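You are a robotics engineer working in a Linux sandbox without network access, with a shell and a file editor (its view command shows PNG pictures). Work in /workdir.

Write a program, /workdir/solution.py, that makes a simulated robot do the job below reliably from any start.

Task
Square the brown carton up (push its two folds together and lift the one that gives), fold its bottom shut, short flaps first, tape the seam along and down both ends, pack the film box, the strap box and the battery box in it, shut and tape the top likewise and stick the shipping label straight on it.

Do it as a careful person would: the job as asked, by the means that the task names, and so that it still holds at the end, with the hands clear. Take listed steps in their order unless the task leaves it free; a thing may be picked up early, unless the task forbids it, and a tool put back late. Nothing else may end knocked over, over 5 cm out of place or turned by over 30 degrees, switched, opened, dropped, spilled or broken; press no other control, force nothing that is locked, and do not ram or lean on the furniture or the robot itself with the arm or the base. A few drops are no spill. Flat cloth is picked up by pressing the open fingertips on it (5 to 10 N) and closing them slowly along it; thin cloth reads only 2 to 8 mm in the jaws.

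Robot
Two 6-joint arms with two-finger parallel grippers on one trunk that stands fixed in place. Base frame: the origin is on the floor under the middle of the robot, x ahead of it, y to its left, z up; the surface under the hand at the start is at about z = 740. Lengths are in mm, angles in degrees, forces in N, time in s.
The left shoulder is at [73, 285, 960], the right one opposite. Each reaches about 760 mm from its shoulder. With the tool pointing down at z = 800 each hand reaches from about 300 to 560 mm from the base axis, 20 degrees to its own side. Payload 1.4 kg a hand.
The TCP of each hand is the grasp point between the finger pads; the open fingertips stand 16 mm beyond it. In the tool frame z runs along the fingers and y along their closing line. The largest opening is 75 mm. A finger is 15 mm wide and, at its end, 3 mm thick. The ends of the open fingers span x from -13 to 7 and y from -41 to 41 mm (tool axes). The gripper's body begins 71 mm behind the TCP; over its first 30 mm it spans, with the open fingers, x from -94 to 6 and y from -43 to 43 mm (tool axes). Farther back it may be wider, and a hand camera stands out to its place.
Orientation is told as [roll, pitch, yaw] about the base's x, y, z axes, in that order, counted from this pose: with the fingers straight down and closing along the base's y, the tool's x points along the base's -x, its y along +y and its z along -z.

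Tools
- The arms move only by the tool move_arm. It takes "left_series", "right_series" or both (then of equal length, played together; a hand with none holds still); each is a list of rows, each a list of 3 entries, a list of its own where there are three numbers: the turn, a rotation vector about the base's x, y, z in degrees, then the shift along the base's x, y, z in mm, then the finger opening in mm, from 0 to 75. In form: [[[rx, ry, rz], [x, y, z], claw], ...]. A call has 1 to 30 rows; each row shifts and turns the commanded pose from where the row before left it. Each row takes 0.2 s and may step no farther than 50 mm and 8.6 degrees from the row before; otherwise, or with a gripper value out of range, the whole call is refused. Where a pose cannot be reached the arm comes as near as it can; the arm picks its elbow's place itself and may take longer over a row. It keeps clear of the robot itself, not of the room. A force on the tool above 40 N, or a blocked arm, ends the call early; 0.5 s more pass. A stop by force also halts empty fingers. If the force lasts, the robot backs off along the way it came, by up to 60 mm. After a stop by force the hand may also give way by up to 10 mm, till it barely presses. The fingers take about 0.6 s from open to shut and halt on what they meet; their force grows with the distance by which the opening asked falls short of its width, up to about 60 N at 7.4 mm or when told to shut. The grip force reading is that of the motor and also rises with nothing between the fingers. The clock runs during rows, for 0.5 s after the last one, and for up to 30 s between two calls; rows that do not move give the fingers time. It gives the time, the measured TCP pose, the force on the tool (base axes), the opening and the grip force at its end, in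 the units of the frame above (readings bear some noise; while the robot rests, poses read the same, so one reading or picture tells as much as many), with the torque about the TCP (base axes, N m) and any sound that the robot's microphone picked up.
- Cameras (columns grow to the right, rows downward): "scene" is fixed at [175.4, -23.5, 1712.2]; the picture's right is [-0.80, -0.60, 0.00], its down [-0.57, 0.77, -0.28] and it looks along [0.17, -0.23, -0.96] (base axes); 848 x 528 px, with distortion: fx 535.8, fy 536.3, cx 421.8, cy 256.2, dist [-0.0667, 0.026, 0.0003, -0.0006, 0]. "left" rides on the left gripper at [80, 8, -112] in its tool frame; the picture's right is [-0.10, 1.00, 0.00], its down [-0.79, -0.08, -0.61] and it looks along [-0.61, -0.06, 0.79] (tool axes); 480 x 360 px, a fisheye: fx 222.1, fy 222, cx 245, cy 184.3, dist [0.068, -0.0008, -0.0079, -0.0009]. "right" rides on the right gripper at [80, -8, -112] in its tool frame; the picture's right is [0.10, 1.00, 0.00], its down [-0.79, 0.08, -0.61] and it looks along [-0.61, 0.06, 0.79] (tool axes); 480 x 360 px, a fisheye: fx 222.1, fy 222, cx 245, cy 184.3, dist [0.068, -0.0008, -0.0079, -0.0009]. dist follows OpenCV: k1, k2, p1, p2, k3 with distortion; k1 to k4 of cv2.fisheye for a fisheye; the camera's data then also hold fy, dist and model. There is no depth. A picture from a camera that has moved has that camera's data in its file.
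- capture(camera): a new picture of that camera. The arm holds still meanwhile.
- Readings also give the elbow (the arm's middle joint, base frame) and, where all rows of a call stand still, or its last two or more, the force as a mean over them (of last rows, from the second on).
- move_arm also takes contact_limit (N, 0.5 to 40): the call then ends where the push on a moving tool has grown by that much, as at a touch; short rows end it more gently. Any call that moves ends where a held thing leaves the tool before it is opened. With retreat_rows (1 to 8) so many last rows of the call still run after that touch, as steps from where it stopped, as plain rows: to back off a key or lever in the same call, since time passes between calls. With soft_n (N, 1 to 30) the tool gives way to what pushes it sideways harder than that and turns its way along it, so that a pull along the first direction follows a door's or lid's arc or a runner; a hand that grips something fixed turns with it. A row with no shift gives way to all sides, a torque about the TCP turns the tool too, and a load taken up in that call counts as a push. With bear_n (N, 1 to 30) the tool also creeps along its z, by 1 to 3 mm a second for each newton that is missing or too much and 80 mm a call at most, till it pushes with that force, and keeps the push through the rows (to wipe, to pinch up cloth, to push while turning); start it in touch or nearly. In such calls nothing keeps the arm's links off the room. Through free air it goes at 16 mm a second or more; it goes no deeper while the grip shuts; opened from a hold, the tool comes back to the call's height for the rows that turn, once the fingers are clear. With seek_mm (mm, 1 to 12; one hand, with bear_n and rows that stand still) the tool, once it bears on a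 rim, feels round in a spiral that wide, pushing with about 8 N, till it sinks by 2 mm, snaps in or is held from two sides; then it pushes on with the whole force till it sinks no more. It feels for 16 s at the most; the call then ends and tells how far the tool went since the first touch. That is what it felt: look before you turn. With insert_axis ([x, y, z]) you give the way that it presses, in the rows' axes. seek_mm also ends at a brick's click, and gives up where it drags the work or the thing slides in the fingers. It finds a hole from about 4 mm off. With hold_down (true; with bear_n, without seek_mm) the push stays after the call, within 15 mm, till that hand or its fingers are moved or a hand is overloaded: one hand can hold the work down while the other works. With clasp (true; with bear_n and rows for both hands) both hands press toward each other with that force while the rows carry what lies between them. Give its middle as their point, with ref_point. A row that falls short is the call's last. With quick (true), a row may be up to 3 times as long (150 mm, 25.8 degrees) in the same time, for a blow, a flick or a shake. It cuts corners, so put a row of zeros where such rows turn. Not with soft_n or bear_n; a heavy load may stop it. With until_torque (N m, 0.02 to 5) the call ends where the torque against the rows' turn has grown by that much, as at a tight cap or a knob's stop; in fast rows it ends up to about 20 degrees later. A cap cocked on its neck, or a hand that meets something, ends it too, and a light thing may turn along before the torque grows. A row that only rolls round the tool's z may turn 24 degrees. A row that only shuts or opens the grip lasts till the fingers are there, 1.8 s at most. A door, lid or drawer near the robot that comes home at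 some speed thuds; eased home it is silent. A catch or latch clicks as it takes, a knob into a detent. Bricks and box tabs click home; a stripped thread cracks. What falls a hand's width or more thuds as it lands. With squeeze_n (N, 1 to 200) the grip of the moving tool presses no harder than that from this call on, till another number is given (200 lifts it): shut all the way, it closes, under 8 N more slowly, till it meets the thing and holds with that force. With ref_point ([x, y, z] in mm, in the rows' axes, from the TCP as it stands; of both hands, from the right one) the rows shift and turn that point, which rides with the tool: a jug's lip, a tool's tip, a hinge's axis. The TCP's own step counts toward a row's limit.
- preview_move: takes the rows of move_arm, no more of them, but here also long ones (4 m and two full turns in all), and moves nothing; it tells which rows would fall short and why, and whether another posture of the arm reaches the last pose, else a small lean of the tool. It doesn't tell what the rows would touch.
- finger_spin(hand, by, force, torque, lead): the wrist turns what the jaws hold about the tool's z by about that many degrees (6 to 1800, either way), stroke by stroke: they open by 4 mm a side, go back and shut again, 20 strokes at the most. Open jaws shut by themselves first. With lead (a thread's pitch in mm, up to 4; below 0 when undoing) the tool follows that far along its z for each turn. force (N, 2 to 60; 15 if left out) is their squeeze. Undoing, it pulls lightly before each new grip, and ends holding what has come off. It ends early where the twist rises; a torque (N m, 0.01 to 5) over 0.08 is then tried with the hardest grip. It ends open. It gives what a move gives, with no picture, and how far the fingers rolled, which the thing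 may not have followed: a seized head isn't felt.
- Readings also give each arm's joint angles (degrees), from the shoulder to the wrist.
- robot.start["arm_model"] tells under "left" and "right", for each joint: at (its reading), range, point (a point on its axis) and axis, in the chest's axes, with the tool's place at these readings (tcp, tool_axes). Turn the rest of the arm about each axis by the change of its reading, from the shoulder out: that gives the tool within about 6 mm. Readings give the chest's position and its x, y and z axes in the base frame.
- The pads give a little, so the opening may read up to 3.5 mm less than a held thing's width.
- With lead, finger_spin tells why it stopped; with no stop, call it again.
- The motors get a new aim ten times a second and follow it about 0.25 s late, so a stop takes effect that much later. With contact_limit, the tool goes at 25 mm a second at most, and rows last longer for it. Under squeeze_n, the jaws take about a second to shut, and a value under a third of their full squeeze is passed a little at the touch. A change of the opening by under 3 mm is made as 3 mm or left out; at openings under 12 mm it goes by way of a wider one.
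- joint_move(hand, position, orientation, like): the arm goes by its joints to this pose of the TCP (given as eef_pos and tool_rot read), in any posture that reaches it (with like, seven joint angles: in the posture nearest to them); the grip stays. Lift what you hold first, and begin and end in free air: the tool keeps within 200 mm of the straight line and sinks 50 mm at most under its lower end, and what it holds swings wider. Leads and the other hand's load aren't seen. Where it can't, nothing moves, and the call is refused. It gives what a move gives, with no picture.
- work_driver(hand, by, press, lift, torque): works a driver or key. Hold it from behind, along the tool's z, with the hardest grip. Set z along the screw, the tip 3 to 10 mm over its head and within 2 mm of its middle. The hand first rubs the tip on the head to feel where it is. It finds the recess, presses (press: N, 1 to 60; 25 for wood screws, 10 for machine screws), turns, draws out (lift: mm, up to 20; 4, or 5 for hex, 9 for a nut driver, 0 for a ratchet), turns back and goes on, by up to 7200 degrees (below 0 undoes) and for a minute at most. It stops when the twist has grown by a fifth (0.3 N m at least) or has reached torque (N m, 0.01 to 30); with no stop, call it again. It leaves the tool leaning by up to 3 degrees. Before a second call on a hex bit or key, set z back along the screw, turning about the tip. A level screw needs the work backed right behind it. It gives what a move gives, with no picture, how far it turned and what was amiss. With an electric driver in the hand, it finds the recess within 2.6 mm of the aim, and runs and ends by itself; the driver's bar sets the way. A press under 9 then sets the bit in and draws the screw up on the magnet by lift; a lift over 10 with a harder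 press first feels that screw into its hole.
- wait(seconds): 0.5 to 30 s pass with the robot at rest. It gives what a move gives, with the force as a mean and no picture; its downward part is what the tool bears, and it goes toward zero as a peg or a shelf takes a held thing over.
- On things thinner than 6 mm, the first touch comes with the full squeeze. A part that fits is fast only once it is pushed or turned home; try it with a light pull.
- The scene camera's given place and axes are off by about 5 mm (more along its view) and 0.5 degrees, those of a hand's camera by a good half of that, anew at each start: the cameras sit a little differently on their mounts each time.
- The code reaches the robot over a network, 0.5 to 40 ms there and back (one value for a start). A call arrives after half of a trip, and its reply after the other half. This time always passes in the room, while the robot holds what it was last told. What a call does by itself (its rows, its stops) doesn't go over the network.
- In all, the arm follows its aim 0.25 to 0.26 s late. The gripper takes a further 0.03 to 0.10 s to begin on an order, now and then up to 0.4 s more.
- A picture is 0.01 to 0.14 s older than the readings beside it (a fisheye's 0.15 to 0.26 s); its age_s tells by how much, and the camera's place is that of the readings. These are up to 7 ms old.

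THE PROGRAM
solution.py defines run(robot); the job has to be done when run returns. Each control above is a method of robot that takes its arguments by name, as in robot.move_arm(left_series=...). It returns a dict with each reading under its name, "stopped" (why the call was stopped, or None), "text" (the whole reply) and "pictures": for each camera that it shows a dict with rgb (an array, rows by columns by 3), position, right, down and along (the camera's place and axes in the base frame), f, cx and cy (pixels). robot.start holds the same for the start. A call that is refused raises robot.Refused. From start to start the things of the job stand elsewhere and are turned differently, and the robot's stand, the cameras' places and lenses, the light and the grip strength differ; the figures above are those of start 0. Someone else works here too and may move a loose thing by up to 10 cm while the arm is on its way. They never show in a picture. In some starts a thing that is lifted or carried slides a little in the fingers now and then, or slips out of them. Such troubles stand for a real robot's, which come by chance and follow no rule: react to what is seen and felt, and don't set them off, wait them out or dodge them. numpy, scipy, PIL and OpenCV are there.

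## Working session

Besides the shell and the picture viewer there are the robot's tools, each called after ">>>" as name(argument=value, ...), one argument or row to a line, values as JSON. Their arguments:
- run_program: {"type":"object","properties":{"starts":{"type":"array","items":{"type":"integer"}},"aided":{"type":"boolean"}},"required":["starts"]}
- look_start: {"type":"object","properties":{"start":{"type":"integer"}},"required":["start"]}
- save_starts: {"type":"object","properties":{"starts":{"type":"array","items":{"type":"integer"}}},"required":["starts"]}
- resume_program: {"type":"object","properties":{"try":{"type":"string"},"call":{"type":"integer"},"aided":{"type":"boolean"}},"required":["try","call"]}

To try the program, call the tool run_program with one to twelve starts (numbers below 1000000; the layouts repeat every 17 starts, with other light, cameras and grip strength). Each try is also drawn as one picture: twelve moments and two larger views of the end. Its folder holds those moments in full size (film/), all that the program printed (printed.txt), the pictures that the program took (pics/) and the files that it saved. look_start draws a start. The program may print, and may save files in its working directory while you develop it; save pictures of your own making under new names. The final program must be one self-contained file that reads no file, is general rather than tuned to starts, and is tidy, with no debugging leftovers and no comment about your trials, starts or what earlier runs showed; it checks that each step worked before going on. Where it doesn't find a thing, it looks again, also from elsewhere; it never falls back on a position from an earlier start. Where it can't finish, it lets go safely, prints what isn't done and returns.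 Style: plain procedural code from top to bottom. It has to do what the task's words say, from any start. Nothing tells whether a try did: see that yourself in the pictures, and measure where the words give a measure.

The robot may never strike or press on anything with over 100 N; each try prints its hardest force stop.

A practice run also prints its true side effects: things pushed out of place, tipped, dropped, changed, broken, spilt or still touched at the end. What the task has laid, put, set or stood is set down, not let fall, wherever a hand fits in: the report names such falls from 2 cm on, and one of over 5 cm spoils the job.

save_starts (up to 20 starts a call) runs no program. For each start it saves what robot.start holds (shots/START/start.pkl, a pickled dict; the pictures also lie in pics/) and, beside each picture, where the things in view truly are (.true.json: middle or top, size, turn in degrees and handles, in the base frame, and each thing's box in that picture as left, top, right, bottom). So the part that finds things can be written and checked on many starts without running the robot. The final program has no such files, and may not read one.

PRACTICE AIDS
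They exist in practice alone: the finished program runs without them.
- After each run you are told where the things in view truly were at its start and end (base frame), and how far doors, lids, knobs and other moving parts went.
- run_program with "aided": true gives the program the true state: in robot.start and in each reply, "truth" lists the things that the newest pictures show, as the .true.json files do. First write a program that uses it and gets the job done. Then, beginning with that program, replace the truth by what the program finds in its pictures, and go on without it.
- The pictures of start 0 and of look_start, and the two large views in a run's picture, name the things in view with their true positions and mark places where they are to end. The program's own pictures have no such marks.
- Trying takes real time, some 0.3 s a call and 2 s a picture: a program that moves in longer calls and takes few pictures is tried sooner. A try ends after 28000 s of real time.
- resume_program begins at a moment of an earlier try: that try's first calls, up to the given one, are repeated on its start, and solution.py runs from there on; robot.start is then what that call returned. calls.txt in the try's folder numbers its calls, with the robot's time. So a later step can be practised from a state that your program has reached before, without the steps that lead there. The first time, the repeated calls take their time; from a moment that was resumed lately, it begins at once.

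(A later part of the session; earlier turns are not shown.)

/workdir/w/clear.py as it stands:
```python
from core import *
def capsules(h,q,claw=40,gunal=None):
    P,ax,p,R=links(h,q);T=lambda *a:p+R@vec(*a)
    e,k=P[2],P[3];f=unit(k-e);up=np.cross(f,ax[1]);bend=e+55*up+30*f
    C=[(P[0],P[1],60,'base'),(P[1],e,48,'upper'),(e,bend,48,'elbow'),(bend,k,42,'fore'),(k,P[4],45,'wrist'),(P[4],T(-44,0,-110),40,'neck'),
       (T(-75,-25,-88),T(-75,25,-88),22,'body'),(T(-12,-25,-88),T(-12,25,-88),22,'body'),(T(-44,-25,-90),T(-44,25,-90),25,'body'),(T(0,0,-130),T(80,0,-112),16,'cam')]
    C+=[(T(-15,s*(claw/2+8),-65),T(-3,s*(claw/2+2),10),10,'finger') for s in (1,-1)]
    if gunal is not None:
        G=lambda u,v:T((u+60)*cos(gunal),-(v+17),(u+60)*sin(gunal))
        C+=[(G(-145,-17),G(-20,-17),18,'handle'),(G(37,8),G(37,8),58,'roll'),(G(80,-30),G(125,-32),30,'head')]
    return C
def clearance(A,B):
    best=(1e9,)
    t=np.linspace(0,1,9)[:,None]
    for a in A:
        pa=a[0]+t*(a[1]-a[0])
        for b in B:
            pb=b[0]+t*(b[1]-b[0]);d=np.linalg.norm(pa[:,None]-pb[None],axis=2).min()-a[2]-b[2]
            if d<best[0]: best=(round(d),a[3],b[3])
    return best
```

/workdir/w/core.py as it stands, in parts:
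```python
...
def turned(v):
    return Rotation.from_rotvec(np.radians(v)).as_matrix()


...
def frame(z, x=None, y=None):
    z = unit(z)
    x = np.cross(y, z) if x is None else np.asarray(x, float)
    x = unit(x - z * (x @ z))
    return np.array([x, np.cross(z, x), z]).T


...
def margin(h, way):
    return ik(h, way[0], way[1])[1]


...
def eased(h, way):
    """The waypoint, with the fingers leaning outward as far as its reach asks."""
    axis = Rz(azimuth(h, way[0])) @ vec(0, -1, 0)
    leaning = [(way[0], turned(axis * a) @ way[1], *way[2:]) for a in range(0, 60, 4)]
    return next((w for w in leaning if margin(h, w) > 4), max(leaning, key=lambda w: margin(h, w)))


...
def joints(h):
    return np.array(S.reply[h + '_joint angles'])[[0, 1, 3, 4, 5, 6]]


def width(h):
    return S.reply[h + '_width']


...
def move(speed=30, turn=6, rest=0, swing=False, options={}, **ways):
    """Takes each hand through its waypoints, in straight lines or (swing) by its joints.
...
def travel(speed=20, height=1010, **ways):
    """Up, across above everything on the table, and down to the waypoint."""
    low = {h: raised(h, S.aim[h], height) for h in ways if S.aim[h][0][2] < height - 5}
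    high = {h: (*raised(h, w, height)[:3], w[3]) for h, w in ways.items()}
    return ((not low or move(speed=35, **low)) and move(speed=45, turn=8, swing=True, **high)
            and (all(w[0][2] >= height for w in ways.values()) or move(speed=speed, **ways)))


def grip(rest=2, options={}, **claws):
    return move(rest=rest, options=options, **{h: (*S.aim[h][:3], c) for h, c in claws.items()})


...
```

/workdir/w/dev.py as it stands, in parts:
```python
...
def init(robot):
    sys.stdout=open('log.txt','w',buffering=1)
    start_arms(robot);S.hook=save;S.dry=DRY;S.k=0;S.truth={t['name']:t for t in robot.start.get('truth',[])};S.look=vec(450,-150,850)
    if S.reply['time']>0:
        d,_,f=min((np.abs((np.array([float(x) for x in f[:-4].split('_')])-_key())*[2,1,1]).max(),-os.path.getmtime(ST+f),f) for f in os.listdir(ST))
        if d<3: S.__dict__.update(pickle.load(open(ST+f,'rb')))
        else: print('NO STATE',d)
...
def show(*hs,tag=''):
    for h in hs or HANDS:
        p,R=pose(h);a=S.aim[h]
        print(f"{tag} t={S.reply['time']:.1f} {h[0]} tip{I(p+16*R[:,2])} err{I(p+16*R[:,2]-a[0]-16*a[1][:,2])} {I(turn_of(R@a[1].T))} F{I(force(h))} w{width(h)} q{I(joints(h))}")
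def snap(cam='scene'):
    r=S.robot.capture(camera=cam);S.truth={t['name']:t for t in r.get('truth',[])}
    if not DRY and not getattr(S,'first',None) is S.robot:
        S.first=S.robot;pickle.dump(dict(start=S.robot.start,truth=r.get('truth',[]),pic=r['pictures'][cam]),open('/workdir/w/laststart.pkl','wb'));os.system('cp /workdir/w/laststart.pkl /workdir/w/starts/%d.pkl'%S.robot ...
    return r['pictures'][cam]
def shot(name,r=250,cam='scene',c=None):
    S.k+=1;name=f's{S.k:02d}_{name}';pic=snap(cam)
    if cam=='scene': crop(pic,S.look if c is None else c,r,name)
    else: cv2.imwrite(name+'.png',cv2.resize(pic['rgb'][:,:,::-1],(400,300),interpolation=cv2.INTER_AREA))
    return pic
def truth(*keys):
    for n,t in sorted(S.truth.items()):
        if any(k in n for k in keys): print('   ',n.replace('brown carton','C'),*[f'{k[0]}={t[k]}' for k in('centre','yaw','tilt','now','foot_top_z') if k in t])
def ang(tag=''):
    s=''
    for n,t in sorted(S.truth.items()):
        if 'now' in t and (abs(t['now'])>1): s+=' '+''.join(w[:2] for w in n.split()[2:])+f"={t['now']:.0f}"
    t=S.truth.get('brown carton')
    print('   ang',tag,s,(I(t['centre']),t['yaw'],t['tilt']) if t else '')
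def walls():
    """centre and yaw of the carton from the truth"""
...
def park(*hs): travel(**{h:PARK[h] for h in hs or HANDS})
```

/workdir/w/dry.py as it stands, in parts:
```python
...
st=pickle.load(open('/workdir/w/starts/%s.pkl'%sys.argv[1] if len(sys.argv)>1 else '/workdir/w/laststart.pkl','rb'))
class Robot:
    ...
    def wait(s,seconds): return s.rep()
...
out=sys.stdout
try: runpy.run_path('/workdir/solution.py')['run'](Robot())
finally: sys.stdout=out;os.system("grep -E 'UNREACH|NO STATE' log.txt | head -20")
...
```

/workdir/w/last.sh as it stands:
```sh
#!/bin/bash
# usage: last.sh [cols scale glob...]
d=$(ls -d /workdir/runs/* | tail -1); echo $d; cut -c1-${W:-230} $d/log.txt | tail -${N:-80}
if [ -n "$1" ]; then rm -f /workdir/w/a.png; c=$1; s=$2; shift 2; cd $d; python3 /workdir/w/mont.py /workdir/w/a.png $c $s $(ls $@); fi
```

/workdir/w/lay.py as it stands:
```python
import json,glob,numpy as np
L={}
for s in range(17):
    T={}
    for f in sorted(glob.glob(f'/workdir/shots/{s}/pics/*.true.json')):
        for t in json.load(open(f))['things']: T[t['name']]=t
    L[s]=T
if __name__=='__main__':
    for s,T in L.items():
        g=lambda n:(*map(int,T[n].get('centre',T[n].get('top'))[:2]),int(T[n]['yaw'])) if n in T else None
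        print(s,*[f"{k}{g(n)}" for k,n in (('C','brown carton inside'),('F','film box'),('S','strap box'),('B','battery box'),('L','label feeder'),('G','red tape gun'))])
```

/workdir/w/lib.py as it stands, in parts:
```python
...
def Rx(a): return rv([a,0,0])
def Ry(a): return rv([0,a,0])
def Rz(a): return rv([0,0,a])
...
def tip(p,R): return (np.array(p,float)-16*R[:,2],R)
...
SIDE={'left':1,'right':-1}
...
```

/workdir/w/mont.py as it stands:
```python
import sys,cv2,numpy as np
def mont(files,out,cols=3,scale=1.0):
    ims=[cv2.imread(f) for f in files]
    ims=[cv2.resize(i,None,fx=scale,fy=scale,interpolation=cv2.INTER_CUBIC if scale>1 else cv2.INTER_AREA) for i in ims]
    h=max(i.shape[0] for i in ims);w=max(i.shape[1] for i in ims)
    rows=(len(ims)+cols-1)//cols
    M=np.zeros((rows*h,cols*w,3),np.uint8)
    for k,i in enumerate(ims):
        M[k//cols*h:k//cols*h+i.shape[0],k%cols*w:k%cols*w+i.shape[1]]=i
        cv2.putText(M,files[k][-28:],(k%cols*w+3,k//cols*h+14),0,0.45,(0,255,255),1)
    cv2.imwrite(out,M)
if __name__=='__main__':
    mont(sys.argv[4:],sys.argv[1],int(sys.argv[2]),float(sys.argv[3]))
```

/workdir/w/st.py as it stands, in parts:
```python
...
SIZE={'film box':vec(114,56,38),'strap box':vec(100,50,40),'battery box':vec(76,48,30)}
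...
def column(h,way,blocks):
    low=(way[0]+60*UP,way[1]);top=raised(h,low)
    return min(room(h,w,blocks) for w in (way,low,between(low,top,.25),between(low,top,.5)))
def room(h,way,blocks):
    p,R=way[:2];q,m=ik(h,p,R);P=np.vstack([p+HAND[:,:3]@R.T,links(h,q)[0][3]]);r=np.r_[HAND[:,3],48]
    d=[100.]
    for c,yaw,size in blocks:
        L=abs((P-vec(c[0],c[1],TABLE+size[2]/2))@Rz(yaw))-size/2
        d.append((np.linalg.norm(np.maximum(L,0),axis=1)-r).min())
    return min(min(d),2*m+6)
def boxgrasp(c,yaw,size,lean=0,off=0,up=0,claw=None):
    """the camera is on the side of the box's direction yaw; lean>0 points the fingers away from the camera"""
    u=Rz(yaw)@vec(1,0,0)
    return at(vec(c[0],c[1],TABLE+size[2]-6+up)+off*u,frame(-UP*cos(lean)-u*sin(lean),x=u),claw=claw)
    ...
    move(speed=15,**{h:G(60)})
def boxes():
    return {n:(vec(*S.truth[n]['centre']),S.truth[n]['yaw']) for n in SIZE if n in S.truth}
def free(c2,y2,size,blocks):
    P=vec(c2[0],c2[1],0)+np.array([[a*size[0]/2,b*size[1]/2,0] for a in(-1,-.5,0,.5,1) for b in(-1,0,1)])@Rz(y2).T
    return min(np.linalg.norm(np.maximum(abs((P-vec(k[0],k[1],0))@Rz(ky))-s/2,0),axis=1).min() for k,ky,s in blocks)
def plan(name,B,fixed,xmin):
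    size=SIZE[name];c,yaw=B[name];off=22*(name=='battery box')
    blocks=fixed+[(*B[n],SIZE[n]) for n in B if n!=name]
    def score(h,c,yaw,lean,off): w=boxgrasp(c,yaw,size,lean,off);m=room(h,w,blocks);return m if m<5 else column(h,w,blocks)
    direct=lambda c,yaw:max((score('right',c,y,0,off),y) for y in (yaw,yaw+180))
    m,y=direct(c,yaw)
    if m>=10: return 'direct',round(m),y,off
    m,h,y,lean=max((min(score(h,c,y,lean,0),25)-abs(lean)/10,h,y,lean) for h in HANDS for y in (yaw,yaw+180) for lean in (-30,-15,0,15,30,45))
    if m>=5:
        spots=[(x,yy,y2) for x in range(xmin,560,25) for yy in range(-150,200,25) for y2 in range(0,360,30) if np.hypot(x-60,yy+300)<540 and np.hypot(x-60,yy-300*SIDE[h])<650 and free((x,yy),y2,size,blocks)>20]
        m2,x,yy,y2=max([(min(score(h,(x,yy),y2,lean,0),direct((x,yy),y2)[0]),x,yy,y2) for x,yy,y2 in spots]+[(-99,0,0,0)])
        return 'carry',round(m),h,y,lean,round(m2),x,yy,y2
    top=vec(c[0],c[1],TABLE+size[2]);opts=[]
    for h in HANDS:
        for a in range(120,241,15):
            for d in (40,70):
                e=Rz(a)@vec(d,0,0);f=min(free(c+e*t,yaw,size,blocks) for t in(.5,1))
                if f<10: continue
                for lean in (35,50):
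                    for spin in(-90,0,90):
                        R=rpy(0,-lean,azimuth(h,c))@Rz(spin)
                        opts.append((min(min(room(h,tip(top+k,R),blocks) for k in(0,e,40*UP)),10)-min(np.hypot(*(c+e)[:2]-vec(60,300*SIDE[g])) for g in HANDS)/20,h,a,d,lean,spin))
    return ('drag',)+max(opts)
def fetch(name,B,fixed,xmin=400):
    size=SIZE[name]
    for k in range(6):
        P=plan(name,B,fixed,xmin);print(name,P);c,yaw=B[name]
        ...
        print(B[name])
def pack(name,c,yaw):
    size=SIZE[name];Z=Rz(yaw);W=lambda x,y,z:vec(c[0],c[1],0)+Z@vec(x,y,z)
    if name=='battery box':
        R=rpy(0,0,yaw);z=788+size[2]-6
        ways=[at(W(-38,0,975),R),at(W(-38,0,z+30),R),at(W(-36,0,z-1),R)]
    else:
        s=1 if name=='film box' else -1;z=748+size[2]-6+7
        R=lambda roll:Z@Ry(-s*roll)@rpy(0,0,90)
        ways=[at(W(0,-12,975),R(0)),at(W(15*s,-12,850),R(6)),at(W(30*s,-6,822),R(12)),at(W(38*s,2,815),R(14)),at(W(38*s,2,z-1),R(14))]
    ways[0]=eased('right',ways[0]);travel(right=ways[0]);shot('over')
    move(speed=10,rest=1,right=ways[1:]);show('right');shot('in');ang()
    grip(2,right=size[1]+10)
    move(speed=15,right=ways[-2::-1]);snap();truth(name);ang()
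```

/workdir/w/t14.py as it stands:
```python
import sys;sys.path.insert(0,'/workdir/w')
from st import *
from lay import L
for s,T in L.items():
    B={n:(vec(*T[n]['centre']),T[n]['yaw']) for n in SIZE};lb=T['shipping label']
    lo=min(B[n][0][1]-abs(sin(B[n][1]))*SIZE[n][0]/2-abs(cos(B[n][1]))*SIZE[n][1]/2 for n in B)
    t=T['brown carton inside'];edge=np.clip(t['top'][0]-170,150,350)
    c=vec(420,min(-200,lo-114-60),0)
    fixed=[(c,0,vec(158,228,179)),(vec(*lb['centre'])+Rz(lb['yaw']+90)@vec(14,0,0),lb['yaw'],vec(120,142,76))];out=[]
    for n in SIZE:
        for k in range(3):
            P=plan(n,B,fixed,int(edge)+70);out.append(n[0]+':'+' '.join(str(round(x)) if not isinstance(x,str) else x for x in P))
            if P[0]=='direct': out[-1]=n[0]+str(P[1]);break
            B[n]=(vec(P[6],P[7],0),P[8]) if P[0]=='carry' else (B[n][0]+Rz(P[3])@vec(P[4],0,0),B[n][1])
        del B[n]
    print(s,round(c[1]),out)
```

View /workdir/w/a.png

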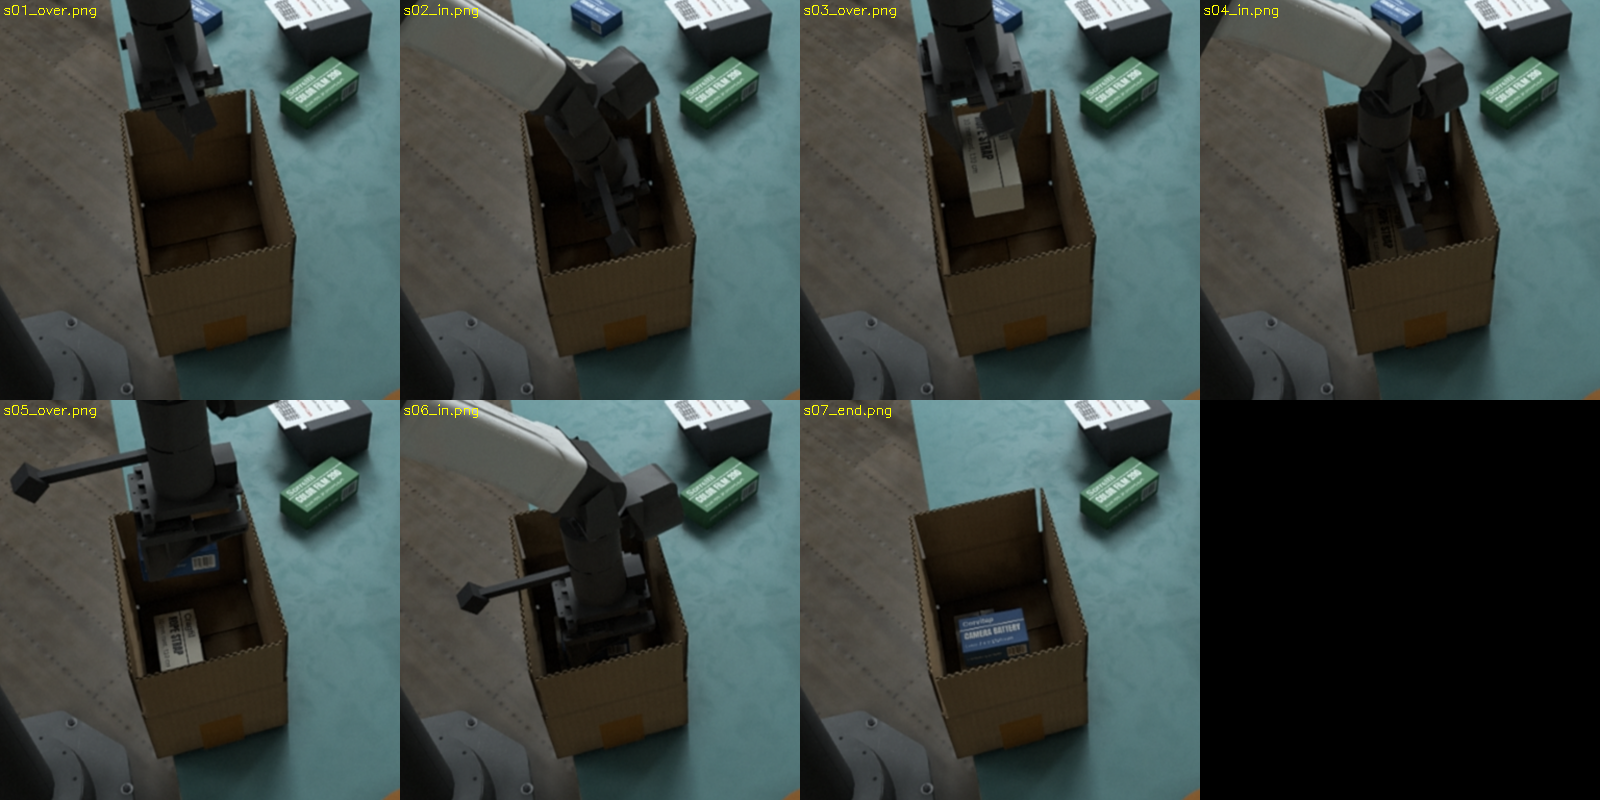

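```bash
cd /workdir
python3 - <<'EOF'
s=open('w/st.py').read()
a=s.index('def boxgrasp(');b=s.index('def boxes(')
s=s[:a]+'''def boxgrasp(c,yaw,size,lean=0,off=0,roll=0,up=0,claw=None):
    """the camera is on the side of the box's direction yaw; lean>0 points the fingers away from the camera"""
    u=Rz(yaw)@vec(1,0,0)
    return at(vec(c[0],c[1],TABLE+size[2]-3+up)+off*u,turned(u*roll)@frame(-UP*cos(lean)-u*sin(lean),x=u),claw=claw)
def pick(h,c,yaw,size,*how):
    G=lambda up,claw=None:boxgrasp(c,yaw,size,*how,up,claw)
    travel(**{h:G(60,75)});move(speed=15,rest=1,**{h:G(0)});show(h)
    grip(3,**{h:size[1]-12});show(h)
    move(speed=15,**{h:G(50)})
'''+s[b:]
a=s.index('def plan(');b=s.index('def pack(')
s=s[:a]+'''def plan(name,B,fixed,xmin):
    size=SIZE[name];c,yaw=B[name];off=22*(name=='battery box')
    blocks=fixed+[(*B[n],SIZE[n]) for n in B if n!=name]
    def score(h,c,yaw,*how):
        w=boxgrasp(c,yaw,size,*how);m=room(h,w,blocks);return m if m<5 else column(h,w,blocks)
    direct=lambda c,yaw:max((min(score('right',c,y,0,off,r),30)-abs(r)/3,y,r) for y in (yaw,yaw+180) for r in (-12,0,12))
    m,y,r=direct(c,yaw)
    if m>=10: return 'direct',round(m),y,0,off,r
    m,h,y,*how=max((min(score(h,c,y,lean,o,r),25)-abs(lean)/10-abs(o)/10-abs(r)/3,h,y,lean,o,r) for h in HANDS for y in (yaw,yaw+180) for lean in (-30,-15,0,15,30,40,50) for o in (0,size[0]/2-18) for r in (-20,-10,0,10,20))
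    spots=[(x,yy,y2) for x in range(xmin,560,25) for yy in range(-150,200,25) for y2 in range(0,360,30) if 250<np.hypot(x-60,yy+300)<540 and np.hypot(x-60,yy-300*SIDE[h])<650 and free((x,yy),y2,size,blocks)>20]
    m2,x,yy,y2=max([(min(score(h,(x,yy),y2,*how[:2],0),max(score('right',(x,yy),y2+k,0,off,0) for k in(0,180))),x,yy,y2) for x,yy,y2 in spots]+[(-99,0,0,0)])
    return 'carry',round(m),h,y,*how,round(m2),x,yy,y2
def fetch(name,B,fixed,xmin=400):
    size=SIZE[name]
    for k in range(3):
        P=plan(name,B,fixed,xmin);print(name,P);c,yaw=B[name]
        if P[0]=='direct': return pick('right',c,P[2],size,*P[3:])
        _,_,h,y,lean,off,roll,_,x,yy,y2=P
        pick(h,c,y,size,lean,off,roll)
        G=lambda up,claw=None:boxgrasp((x,yy),y2,size,lean,off,0,up,claw)
        travel(**{h:G(50)});move(speed=12,rest=1,**{h:G(-2)});show(h)
        grip(2,**{h:75});move(speed=20,**{h:G(60)});B[name]=(vec(x,yy,0),y2)
        park(h);snap()
        if not S.dry: B.update({n:v for n,v in boxes().items() if n in B})
        print(B[name])
'''+s[b:]
s=s.replace("z=788+size[2]-6","z=788+size[2]-3").replace("z=748+size[2]-6+7","z=748+size[2]-3+7")
s+='''# ---------------- flaps
def foldshort(c,yaw,zh,deep=45):
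    Z=Rz(yaw)
    def T(y,z,lean):
        return {h:tip(c*[1,1,0]+Z@vec(-10,SIDE[h]*(110-y),zh+z),rpy(-SIDE[h]*lean,-20,yaw),side=-SIDE[h]*39,claw=75) for h in HANDS}
    def path(*ps): 
        P=[T(*p) for p in ps];return {h:[p[h] for p in P] for h in HANDS}
    travel(**T(-30,100,25));show()
    move(speed=15,**path((-25,55,25)));show();shot('a')
    move(speed=12,**path((20,48,25),(38,22,20),(38,0,15),(35,-35,12)));show();snap();ang()
    if deep: move(speed=8,**path((8,-deep,10)))
    wait(6);show();shot('b');ang()
    move(speed=15,**path((35,-30,12),(38,10,15),(20,50,20),(-10,100,25)));shot('c');ang()
def foldlong(c,yaw,zh):
    Z=Rz(yaw);o=c*[1,1,0]
    def T(a,N=0,up=0):
        W={}
        for h,side,y,head,dip in (('left',-1,45,-35,np.interp(a,(15,50),(-12,3))),('right',1,-70,42,np.interp(a,(15,50),(15,12)))):
            s=np.interp(a,(0,85),(45,20) if h=='left' else (25,25))
            e=vec(side*(77-75*sin(a)),y,zh+75*cos(a)+4*sin(a)+up)
            W[h]=at(o+Z@e,rpy(0,dip-90,yaw+head),(7,0,16-s),(0,0,-N*(.6 if h=='left' else 1)),0)
        return W
    travel(height=zh+140,**T(0,up=60))
    move(speed=15,**T(-3,up=10));show();shot('a')
    for a,N in ((0,3),(20,6),(40,8),(60,8),(80,8)):
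        move(speed=8,**T(a,N),rest=1);show();snap();ang(a)
    wait(6);shot('b');ang()
    move(speed=12,**T(60,2));move(speed=12,**T(45,up=15));move(**T(45,up=80));shot('c');ang()
'''
open('w/st.py','w').write(s)
s=open('w/t14.py').read()
s=s.replace("B[n]=(vec(P[6],P[7],0),P[8]) if P[0]=='carry' else (B[n][0]+Rz(P[3])@vec(P[4],0,0),B[n][1])","B[n]=(vec(P[-3],P[-2],0),P[-1])").replace("n[0]+':'+","n[0]+").replace("for x in P))","for x in P[1:]))")
open('w/t14.py','w').write(s)
EOF
cat > solution.py <<'EOF'
import sys; sys.path.insert(0,'/workdir/w')
from st import *
def run(robot):
    init(robot);snap()
    c,yaw=walls();S.look=c+vec(0,60,0);B=boxes();f=dict(centre=(676,196),yaw=-80)
    fixed=[(c,yaw,vec(158,228,179)),(f['centre'],f['yaw'],vec(120,165,76))]
    for n in SIZE:
        fetch(n,B,fixed);del B[n]
        pack(n,c,yaw)
    park();shot('end');truth('box');S.look=c
    t=S.truth['brown carton'];yaw=t['yaw']+90;c=vec(*t['centre'])-Rz(yaw)@vec(77,0,0);print(c,yaw)
    foldshort(c,yaw,842,40)
    foldlong(c,yaw,846)
EOF
python3 w/t14.py; python3 w/dry.py
```

```text
0 -293 ['f21', 's30', 'b30']
1 -309 ['f22 right -176 30 0 0 49 347 25 150', 'f30', 's30', 'b24 left 185 15 0 0 55 347 -50 180', 'b30']
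2 -315 ['f22 right 159 30 0 0 41 305 100 150', 'f30', 's30', 'b24 left 162 15 0 0 57 305 -50 150', 'b30']
3 -200 ['f22 left -99 0 0 10 30 313 -25 240', 'f30', 's30', 'b25 left 271 0 0 0 51 338 50 150', 'b30']
4 -200 ['f24 left 192 15 0 0 50 285 25 210', 'f30', 's25 left 215 0 0 0 50 285 50 150', 's30', 'b25 left 104 0 0 0 55 285 0 30', 'b30']
5 -314 ['f22 right 167 30 0 0 58 220 -50 210', 'f30', 's30', 'b30']
6 -266 ['f19 right -140 30 0 10 52 255 -100 240', 'f30', 's30', 'b30']
7 -200 ['f24 left 175 15 0 0 54 246 0 210', 'f30', 's25 left 235 0 0 0 54 246 50 150', 's30', 'b25 left 280 0 0 0 56 246 50 150', 'b30']
8 -200 ['f22 left 173 30 0 0 11 505 -25 150', 'f14', 's12', 'b23']
9 -200 ['f9 left 173 0 0 0 55 220 25 150', 'f30', 's25 left 191 0 0 0 55 220 25 150', 's30', 'b22 left -166 15 20 0 60 220 0 150', 'b30']
10 -256 ['f18 right 200 30 39 0 4 552 -125 270', 'f8 right 270 0 0 10 4 552 -125 90', 'f8 right 270 0 0 10 4 552 -125 90', 's21', 'b25 left 255 0 0 0 43 402 -25 210', 'b30']
11 -200 ['f26', 's22 left 159 30 0 0 51 300 25 150', 's30', 'b24 left 160 15 0 0 52 325 50 150', 'b30']
12 -311 ['f20', 's30', 'b26']
13 -286 ['f13 right 158 50 0 -20 20 545 -125 120', 'f26', 's30', 'b30']
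14 -200 ['f30', 's30', 'b24 left 172 0 0 0 57 220 25 150', 'b30']
15 -200 ['f13 left 205 50 0 20 45 366 25 150', 'f30', 's12', 'b25 left 124 0 0 0 45 366 50 150', 'b30']
16 -200 ['f22 left 181 30 0 0 54 248 0 90', 'f30', 's26', 'b25 left 62 0 0 0 56 248 50 150', 'b30']
UNREACH left [ 359. -152.  944.] [ 65.  41. 125. -90. 117.  -6.]
UNREACH left [ 363. -152.  933.] [ 65.  44. 124. -91. 117.  -6.]
dry ok
```

>>> resume_program(
  try="050_start15",
  call=157,
  aided=true,
)

```text
start 15: the program ran to its end; ended at 480 s after 110 calls; force stops 0; side effects: none; picture: runs/054_start15/film.png
truly, at the start (base frame, mm): film box middle [684.0, 59.0, 759.0], turned 25.0 degrees; brown carton inside top [466.0, -91.0, 818.0], turned -99.0 degrees; strap box middle [438.0, 132.0, 760.0], turned -30.0 degrees; battery box middle [488.0, 291.0, 755.0], turned -56.0 degrees; shipping label middle [651.0, 192.0, 815.0], turned -80.0 degrees; brown carton front bottom flap middle [422.0, -84.0, 742.0], turned to 0.0 degrees (shut 90.0, open 0.0); brown carton left bottom flap middle [432.0, -50.0, 748.0], turned to 0.0 degrees (shut 90.0, open 0.0); brown carton back bottom flap middle [398.0, -232.0, 751.0], turned to 0.0 degrees (shut 90.0, open 0.0); brown carton right bottom flap middle [397.0, -268.0, 744.0], turned to -0.0 degrees (shut 90.0, open 0.0); brown carton left wall middle [516.0, -64.0, 748.0], turned to 2.0 degrees (shut 90.0, open 0.0); brown carton back wall middle [486.0, -246.0, 751.0], turned to 178.0 degrees (shut 90.0, open 0.0); brown carton right wall middle [481.0, -281.0, 744.0], turned to 2.0 degrees (shut 90.0, open 0.0); brown carton left top flap middle [599.0, -77.0, 748.0], turned to 0.0 degrees (shut 90.0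, open 0.0); brown carton front top flap middle [598.0, -113.0, 742.0], turned to 0.0 degrees (shut 90.0, open 0.0); label feeder middle [676.0, 196.0, 777.0], turned -80.0 degrees; brown carton back top flap middle [574.0, -261.0, 751.0], turned to 0.0 degrees (shut 90.0, open 0.0)
truly, at the end (base frame, mm): brown carton middle [504.0, -213.0, 792.0], turned -101.0 degrees; film box middle [463.0, -216.0, 766.0], turned -102.0 degrees; strap box middle [395.0, -198.0, 767.0], turned -102.0 degrees; battery box middle [418.0, -202.0, 802.0], turned -12.0 degrees; shipping label middle [651.0, 192.0, 815.0], turned -80.0 degrees; brown carton back top flap middle [352.0, -189.0, 881.0], turned to -1.5 degrees (shut 90.0, open 0.0); brown carton front top flap middle [492.0, -210.0, 879.0], turned to 19.0 degrees (shut 90.0, open 0.0); brown carton left top flap middle [443.0, -129.0, 840.0], turned to 88.3 degrees (shut 90.0, open 0.0); brown carton right top flap middle [413.0, -274.0, 846.0], turned to 79.9 degrees (shut 90.0, open 0.0); brown carton back wall middle [352.0, -189.0, 792.0], turned to 92.1 degrees (shut 90.0, open 0.0); brown carton left wall middle [449.0, -91.0, 792.0], turned to 87.9 degrees (shut 90.0, open 0.0); brown carton right wall middle [407.0, -311.0, 792.0], turned to 87.9 degrees (shut 90.0, open 0.0); brown carton left bottom flap middle [443.0, -129.0, 745.0], turned to 89.7 degrees (shut 90.0, open 0.0); brown carton back bottom flap middle [390.0, -196.0, 742.0], turned to 90.0 degrees (shut 90.0, open 0.0); brown carton right bottom flap middle [413.0, -273.0, 745.0], turned to 89.7 degrees (shut 90.0, open 0.0); red tape gun middle [549.0, -501.0, 769.0], turned 29.0 degrees
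truly, parts that move: brown carton front bottom flap turns from 90 (shut) to 0 (open) degrees: 0 at the start, 0 to 90.3 on the way, 90.1 at the end; brown carton left bottom flap turns from 90 (shut) to 0 (open) degrees: 0 at the start, 0 to 89.9 on the way, 89.7 at the end; brown carton back bottom flap turns from 90 (shut) to 0 (open) degrees: 0 at the start, 0 to 90 on the way, 90 at the end; brown carton right bottom flap turns from 90 (shut) to 0 (open) degrees: -0 at the start, -0 to 89.9 on the way, 89.7 at the end; brown carton left wall turns from 90 (shut) to 0 (open) degrees: 2 at the start, 2 to 87.9 on the way, 87.9 at the end; brown carton back wall turns from 90 (shut) to 0 (open) degrees: 178 at the start, 92.1 to 178 on the way, 92.1 at the end; brown carton right wall turns from 90 (shut) to 0 (open) degrees: 2 at the start, 2 to 87.9 on the way, 87.9 at the end; brown carton left top flap turns from 90 (shut) to 0 (open) degrees: 0 at the start, 0 to 148.8 on the way, 88.3 at the end
```

```bash
cd /workdir; w/last.sh 5 .8 's*.png'
```

```text
/workdir/runs/054_start15
carton [417 -187 794] -2
film box ('carry', 13, 'left', 205.0, 50, np.float64(39.0), 10, 40, 400, 25, 150)
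 t=308.8 l tip[659 45 759] err[-1 -1 -6] [-1 1 -1] F[1 -1 2] w75.0 q[29 73 47 21 122 46]
 t=310.3 l tip[660 45 759] err[0 -1 -6] [-1 1 -1] F[-1 1 4] w59.5 q[29 73 47 20 122 46]
 t=319.9 l tip[377 33 763] err[0 -5 0] [0 0 -2] F[-1 0 7] w58.0 q[43 28 141 -40 99 7]
(array([401.,  20., 759.]), -31.0)
film box ('direct', 30, -31.0, 0, 0, 0)
 t=336.6 r tip[395 21 755] err[-6 1 -4] [0 -1 -1] F[0 2 2] w74.9 q[49 52 78 49 90 -99]
 t=338.5 r tip[395 21 754] err[-6 1 -5] [0 -1 -1] F[-2 0 4] w56.0 q[49 52 78 49 91 -99]
 t=349.8 r tip[450 -188 767] err[-8 -1 -6] [-1 1 -2] F[0 0 3] w56.0 q[25 36 106 27 97 -62]
   ang   babofl=89 batofl=1 bawa=92 frbofl=90 lebofl=90 lewa=88 ribofl=90 riwa=88 ('[494 -186 792]', -92.0, 89)
    film box c=[453.0, -196.0, 767.0] y=-93.0 t=1 f=[747.0, 786.0]
   ang   babofl=89 batofl=1 bawa=92 frbofl=90 lewa=88 ribofl=90 riwa=88 ('[494 -186 792]', -92.0, 89)
strap box ('direct', 12, -30.0, 0, 0, 12)
 t=361.9 r tip[432 138 758] err[-7 3 -4] [0 0 -1] F[0 0 2] w75.0 q[54 70 44 54 89 -96]
 t=363.4 r tip[434 139 760] err[-6 4 -2] [0 -1 -1] F[0 1 6] w51.9 q[54 70 44 54 89 -96]
 t=374.9 r tip[377 -178 781] err[2 6 5] [0 -1 -2] F[0 -1 5] w50.2 q[24 41 94 57 84 -62]
   ang   babofl=89 bawa=92 frbofl=90 lebofl=90 lewa=88 ribofl=90 riwa=88 ('[493 -185 792]', -91.0, 89)
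    strap box c=[378.0, -189.0, 768.0] y=-93.0 t=1 f=[748.0, 788.0]
   ang   babofl=89 bawa=92 frbofl=90 frtofl=-2 lewa=88 ribofl=90 riwa=88 ('[489 -184 795]', -91.0, 91)
battery box ('carry', 25, 'left', 124.0, 0, 0, 0, 42, 400, 25, 180)
 t=387.6 l tip[488 292 743] err[0 1 -8] [1 1 -1] F[1 -1 3] w74.9 q[6 54 76 50 90 -51]
 t=389.1 l tip[489 292 743] err[1 1 -8] [1 1 -1] F[-2 -1 4] w47.3 q[6 54 76 50 91 -51]
 t=399.2 l tip[398 26 744] err[-2 1 -5] [0 1 -1] F[2 -1 7] w47.3 q[36 58 69 54 89 35]
(array([398.,  27., 755.]), 0.0)
battery box ('direct', 30, 180.0, 0, 22, 0)
 t=416.5 r tip[373 26 747] err[-3 -1 -4] [0 1 -1] F[1 0 3] w75.0 q[42 60 64 57 90 44]
 t=418.0 r tip[373 27 746] err[-3 0 -5] [0 1 -1] F[6 4 4] w47.7 q[42 60 64 56 90 44]
 t=427.7 r tip[375 -191 793] err[-6 -5 -5] [-1 2 -1] F[1 1 4] w47.7 q[17 34 102 46 90 20]
   ang   babofl=89 bawa=92 frbofl=90 frtofl=-2 lebofl=90 lewa=88 ribofl=90 riwa=88 ('[489 -184 795]', -91.0, 91)
    battery box c=[402.0, -189.0, 803.0] y=-2.0 t=1 f=[788.0, 819.0]
   ang   babofl=89 bawa=92 frbofl=90 frtofl=-2 lebofl=90 lewa=88 ribofl=90 riwa=88 ('[489 -184 795]', -91.0, 91)
    battery box c=[402.0, -189.0, 803.0] y=-2.0 t=1 f=[788.0, 819.0]
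    film box c=[449.0, -195.0, 768.0] y=-93.0 t=1 f=[749.0, 787.0]
    strap box c=[378.0, -189.0, 768.0] y=-93.0 t=1 f=[748.0, 788.0]
[ 412.  -182.7  795. ] -1.0
 t=440.8 l tip[403 -6 917] err[-7 1 -9] [0 2 -1] F[0 0 2] w75.0 q[34 24 90 38 78 31]
 t=440.8 r tip[396 -355 921] err[-9 3 -6] [1 2 0] F[0 -1 3] w74.7 q[-22 17 98 59 60 -23]
 t=442.2 l tip[408 -11 873] err[-2 2 -8] [0 2 -1] F[1 1 3] w75.0 q[34 27 96 28 78 31]
 t=442.2 r tip[398 -351 876] err[-7 2 -6] [1 2 -1] F[-1 -1 4] w74.7 q[-22 19 106 48 60 -22]
 t=445.2 l tip[410 -82 808] err[3 -13 8] [-4 1 -1] F[0 -1 6] w75.0 q[45 45 81 29 91 41]
 t=445.2 r tip[396 -288 798] err[-7 7 -1] [2 1 -1] F[0 -1 6] w74.9 q[-6 19 125 19 74 -3]
   ang   bawa=92 frbofl=90 frtofl=-1 lebofl=90 letofl=120 lewa=88 ribofl=90 ritofl=128 riwa=88 ('[489 -184 795]', -91.0, 91)
 t=453.0 l tip[411 -67 794] err[4 -25 -2] [-5 0 -3] F[5 -9 -2] w75.0 q[44 44 86 26 92 39]
 t=453.0 r tip[399 -301 794] err[-3 22 -2] [5 1 1] F[-5 8 1] w75.0 q[-8 20 123 20 73 -6]
   ang   bawa=92 frbofl=90 frtofl=-1 lebofl=90 letofl=149 lewa=88 ribofl=90 ritofl=134 riwa=88 ('[488 -187 794]', -90.0, 91)
   ang   bawa=92 frbofl=90 frtofl=-1 lebofl=90 letofl=88 lewa=88 ribofl=90 ritofl=80 riwa=88 ('[488 -186 794]', -90.0, 91)
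UNREACH left [ 354. -152.  944.] [ 66.  41. 125. -90. 119.  -7.]
 t=462.6 l tip[368 -157 934] err[1 4 -13] [4 1 0] F[-1 3 5] w0.0 q[66 41 126 -86 120 -7]
 t=462.6 r tip[504 -235 921] err[-8 2 -10] [1 3 0] F[0 -1 3] w0.0 q[-8 12 134 -32 43 -16]
UNREACH left [ 358. -152.  933.] [ 66.  44. 124. -91. 119.  -7.]
 t=463.7 l tip[375 -159 937] err[5 3 1] [2 0 1] F[-3 7 11] w0.0 q[65 42 124 -88 119 -8]
 t=463.7 r tip[504 -238 914] err[-4 -1 -6] [0 2 -1] F[0 -1 5] w0.0 q[-8 13 136 -36 44 -16]
   ang 0  bawa=92 frbofl=90 lebofl=90 letofl=88 lewa=88 ribofl=90 ritofl=80 riwa=88 ('[490 -188 793]', -90.0, 89)
 t=465.2 l tip[388 -160 936] err[-4 -1 6] [0 -1 0] F[-8 8 10] w0.0 q[63 43 123 -88 116 -6]
 t=465.2 r tip[486 -245 913] err[5 -8 -3] [-1 1 -3] F[8 0 3] w0.0 q[-9 10 142 -40 45 -16]
   ang 20  batofl=2 bawa=92 frbofl=90 frtofl=13 lebofl=90 letofl=88 lewa=88 ribofl=90 ritofl=80 riwa=88 ('[495 -195 794]', -93.0, 91)
 t=466.8 l tip[405 -164 929] err[-5 -7 17] [-1 -1 -2] F[-7 4 7] w0.0 q[60 39 120 -72 113 -1]
 t=466.8 r tip[468 -248 906] err[9 -11 1] [-2 -2 -4] F[6 1 7] w0.0 q[-10 10 150 -51 45 -16]
   ang 40  batofl=3 bawa=92 frbofl=90 frtofl=28 lebofl=90 letofl=88 lewa=88 ribofl=90 ritofl=80 riwa=88 ('[499 -201 794]', -96.0, 91)
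 t=468.3 l tip[419 -168 926] err[-4 -14 35] [-4 -3 -2] F[-10 8 15] w0.0 q[59 40 117 -69 111 0]
 t=468.3 r tip[464 -252 901] err[22 -16 16] [-3 -5 -4] F[8 1 9] w0.0 q[-11 13 154 -62 45 -16]
   ang 60  batofl=4 bawa=92 frbofl=90 frtofl=30 lebofl=90 letofl=88 lewa=88 ribofl=90 ritofl=80 riwa=88 ('[501 -208 794]', -99.0, 91)
 t=469.8 l tip[430 -167 933] err[3 -16 66] [-9 -7 -1] F[-11 8 18] w0.0 q[58 43 116 -77 110 0]
 t=469.8 r tip[467 -255 899] err[34 -19 38] [-4 -11 -4] F[7 0 13] w0.0 q[-11 19 155 -76 44 -16]
   ang 80  batofl=4 bawa=92 frbofl=90 frtofl=31 lebofl=90 letofl=88 lewa=88 ribofl=90 ritofl=81 riwa=88 ('[505 -212 792]', -101.0, 90)
   ang   batofl=8 bawa=92 frbofl=90 frtofl=42 lebofl=90 letofl=88 lewa=88 ribofl=90 ritofl=84 riwa=88 ('[505 -212 792]', -101.0, 90)
   ang   babofl=90 batofl=-2 bawa=92 frtofl=19 lebofl=90 letofl=88 lewa=88 ribofl=90 ritofl=80 riwa=88 ('[504 -213 792]', -101.0, 90)
```

View /workdir/w/a.png

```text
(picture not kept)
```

```bash
cd /workdir
cat >> w/st.py <<'EOF'
def fold(c,yaw,zh):
    Z=Rz(yaw);o=vec(c[0],c[1],zh);W=lambda x,y,z:o+Z@vec(x,y,z)
    RL=rpy(0,-55,yaw-65)
    def L(a,N=0,r=50): return tip(W(-14,112-r*sin(a)+4*cos(a),r*cos(a)+4*sin(a)-4),RL,-N*Z@vec(0,cos(a),sin(a)),0)
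    def R(y,z,lean,claw=75,N=0): return tip(W(-10,y-110,z-4),rpy(lean,-20,yaw),-N*UP,claw,side=claw/2+2)
    travel(height=zh+150,left=L(-20,r=110),right=R(-30,100,25));show()
    move(speed=15,left=L(-25,r=58),right=R(-25,55,25));shot('a')
    move(speed=12,left=[L(20,2),L(55,3),L(90,3),tip(W(-14,82,-12),RL,-6*UP)],right=[R(20,48,25),R(38,22,20),R(38,0,15),R(35,-35,12)]);show();snap();ang()
    move(speed=8,rest=2,options=dict(squeeze_n=16),right=[R(32,-38,10,50,3),R(22,-38,8,20,4)])
    wait(5);show();shot('b');ang()
    move(speed=15,options=dict(squeeze_n=200),right=[R(35,-30,12,60),R(38,10,15),R(20,50,20),R(-10,110,25)]);shot('c');ang()
    RR=Z@Ry(-22)@Rx(12)@rpy(0,0,75)
    def F(a,N=0,r=50): return tip(W(79-r*sin(a)+4*cos(a),10,r*cos(a)+4*sin(a)),RR,-N*Z@vec(cos(a),0,sin(a)),0)
    move(swing=True,right=eased('right',F(-15,r=115)));move(speed=15,right=F(-28,r=60));show('right');shot('d')
    move(speed=10,rest=1,right=[F(10,2),F(35,3),F(60,4),F(90,7)]);show();print(gap0());shot('e');ang()
    RN=rpy(0,-48,yaw-50)
    def N(a,N=0,r=50): return tip(W(-79+r*sin(a)-4*cos(a),65,r*cos(a)+4*sin(a)),RN,N*Z@vec(cos(a),0,-sin(a)),0)
    move(speed=20,left=[tip(W(-30,125,10),RL),tip(W(-60,170,40),RL),tip(W(-125,140,55),RN),N(-35,r=62)]);show('left');shot('f');ang()
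    move(speed=10,rest=1,left=[N(10,2),N(35,3),N(60,4),N(90,6)]);wait(5);show();print(gap0());shot('g');ang()
    move(speed=15,left=[N(55,r=55),N(40,r=110)],right=[F(55,r=55),F(40,r=110)]);park();shot('h');ang()
def gap0(): return clearance(capsules('left',joints('left'),width('left')),capsules('right',joints('right'),width('right')))
EOF
sed -i "s/off=22\*(name=='battery box')/off=22/; s/ways=\[at(W(-38,0,975),R),at(W(-38,0,z+30),R),at(W(-36,0,z-1),R)\]/ways=[at(W(-38,14,975),R),at(W(-38,14,z+30),R),at(W(-33,16,z-1),R)]/" w/st.py
python3 - <<'EOF'
s=open('/workdir/solution.py').read()
s=s.replace("""    foldshort(c,yaw,842,40)
    foldlong(c,yaw,846)
""","    fold(c,yaw,846)\n")
open('/workdir/solution.py','w').write(s)
EOF
python3 w/dry.py; grep -E "^\(" /tmp/dry/log.txt | tail -2
```

```text
dry ok
(11, 'body', 'body')
(-7, 'body', 'body')
```

```bash
cd /workdir; cat > w/t15.py <<'EOF'
import sys;sys.path.insert(0,'/workdir/w')
from st import *
def cap(h,w): return capsules(h,ik(h,*w[:2])[0],0)
for pitch,roll,yw,y in ((-22,12,75,10),(-22,25,75,10),(-22,25,60,0),(-22,30,45,0),(-15,30,45,0),(-15,35,60,10),(-15,35,90,10),(-10,35,45,10),(-15,30,30,0)):
  out=[]
  for c,zh in (((420,-190),846),((420,-300),846),((450,-190),917),((400,-300),917)):
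    o=vec(*c,zh);W=lambda x,y,z:o+vec(x,y,z)
    RR=Ry(pitch)@Rx(roll)@rpy(0,0,yw)
    F=lambda a,r=50:tip(W(79-r*sin(a)+4*cos(a),y,r*cos(a)+4*sin(a)),RR)
    A=tip(W(-14,82,-12),rpy(0,-55,-65));RN=rpy(0,-50,-50)
    N=lambda a,r=50:tip(W(-79+r*sin(a)-4*cos(a),70,r*cos(a)+4*sin(a)),RN)
    p,R=F(90)[:2];st=[p+R@vec(80*t,0,-130+18*t)-o for t in np.linspace(0,1,9)]
    dn=min(np.hypot(s[0]+77,max(s[2]-75,0)) for s in st)
    out.append((min(clearance(cap('left',A),cap('right',F(a)))[0] for a in(0,45,90)),min(clearance(cap('left',N(a)),cap('right',F(90)))[0] for a in(0,45,90)),round(dn),round(min(margin('right',F(a,60)) for a in(-28,0,90))),round(min(margin('left',w) for w in(A,N(-35,62),N(90))))))
  print(pitch,roll,yw,y,out)
EOF
python3 w/t15.py
```

```text
-22 12 75 10 [(11, 0, 51, 47, 60), (11, 0, 51, 45, 55), (11, 0, 51, 26, 70), (11, 0, 51, 33, 47)]
-22 25 75 10 [(35, 17, 56, 51, 60), (35, 17, 56, 38, 55), (35, 17, 56, 31, 70), (35, 17, 56, 30, 47)]
-22 25 60 0 [(55, 37, 36, 49, 60), (55, 37, 36, 41, 55), (55, 37, 36, 28, 70), (55, 37, 36, 28, 47)]
-22 30 45 0 [(76, 62, 23, 48, 60), (76, 62, 23, 38, 55), (76, 62, 23, 26, 70), (76, 62, 23, 24, 47)]
-15 30 45 0 [(77, 73, 30, 35, 60), (77, 73, 30, 25, 55), (77, 73, 30, 3, 70), (77, 73, 30, 11, 47)]
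-15 35 60 10 [(68, 56, 51, 39, 60), (68, 56, 51, 26, 55), (68, 56, 51, 11, 70), (68, 56, 51, 13, 47)]
-15 35 90 10 [(58, 34, 84, 36, 60), (58, 34, 84, 16, 55), (58, 34, 84, 22, 70), (58, 34, 84, 15, 47)]
-10 35 45 10 [(69, 66, 38, 27, 60), (69, 66, 38, 14, 55), (69, 66, 38, -11, 70), (69, 66, 38, 0, 47)]
-15 30 30 0 [(77, 74, 16, 34, 60), (77, 74, 16, 23, 55), (77, 74, 16, -2, 70), (77, 74, 16, 9, 47)]
```

```bash
cd /workdir; sed -i "s/RR=Z@Ry(-22)@Rx(12)@rpy(0,0,75)/RR=Z@Ry(-18)@Rx(33)@rpy(0,0,62)/; s/W(-79+r\*sin(a)-4\*cos(a),65,/W(-79+r*sin(a)-4*cos(a),68,/" w/st.py; python3 w/dry.py
```

```text
dry ok
```

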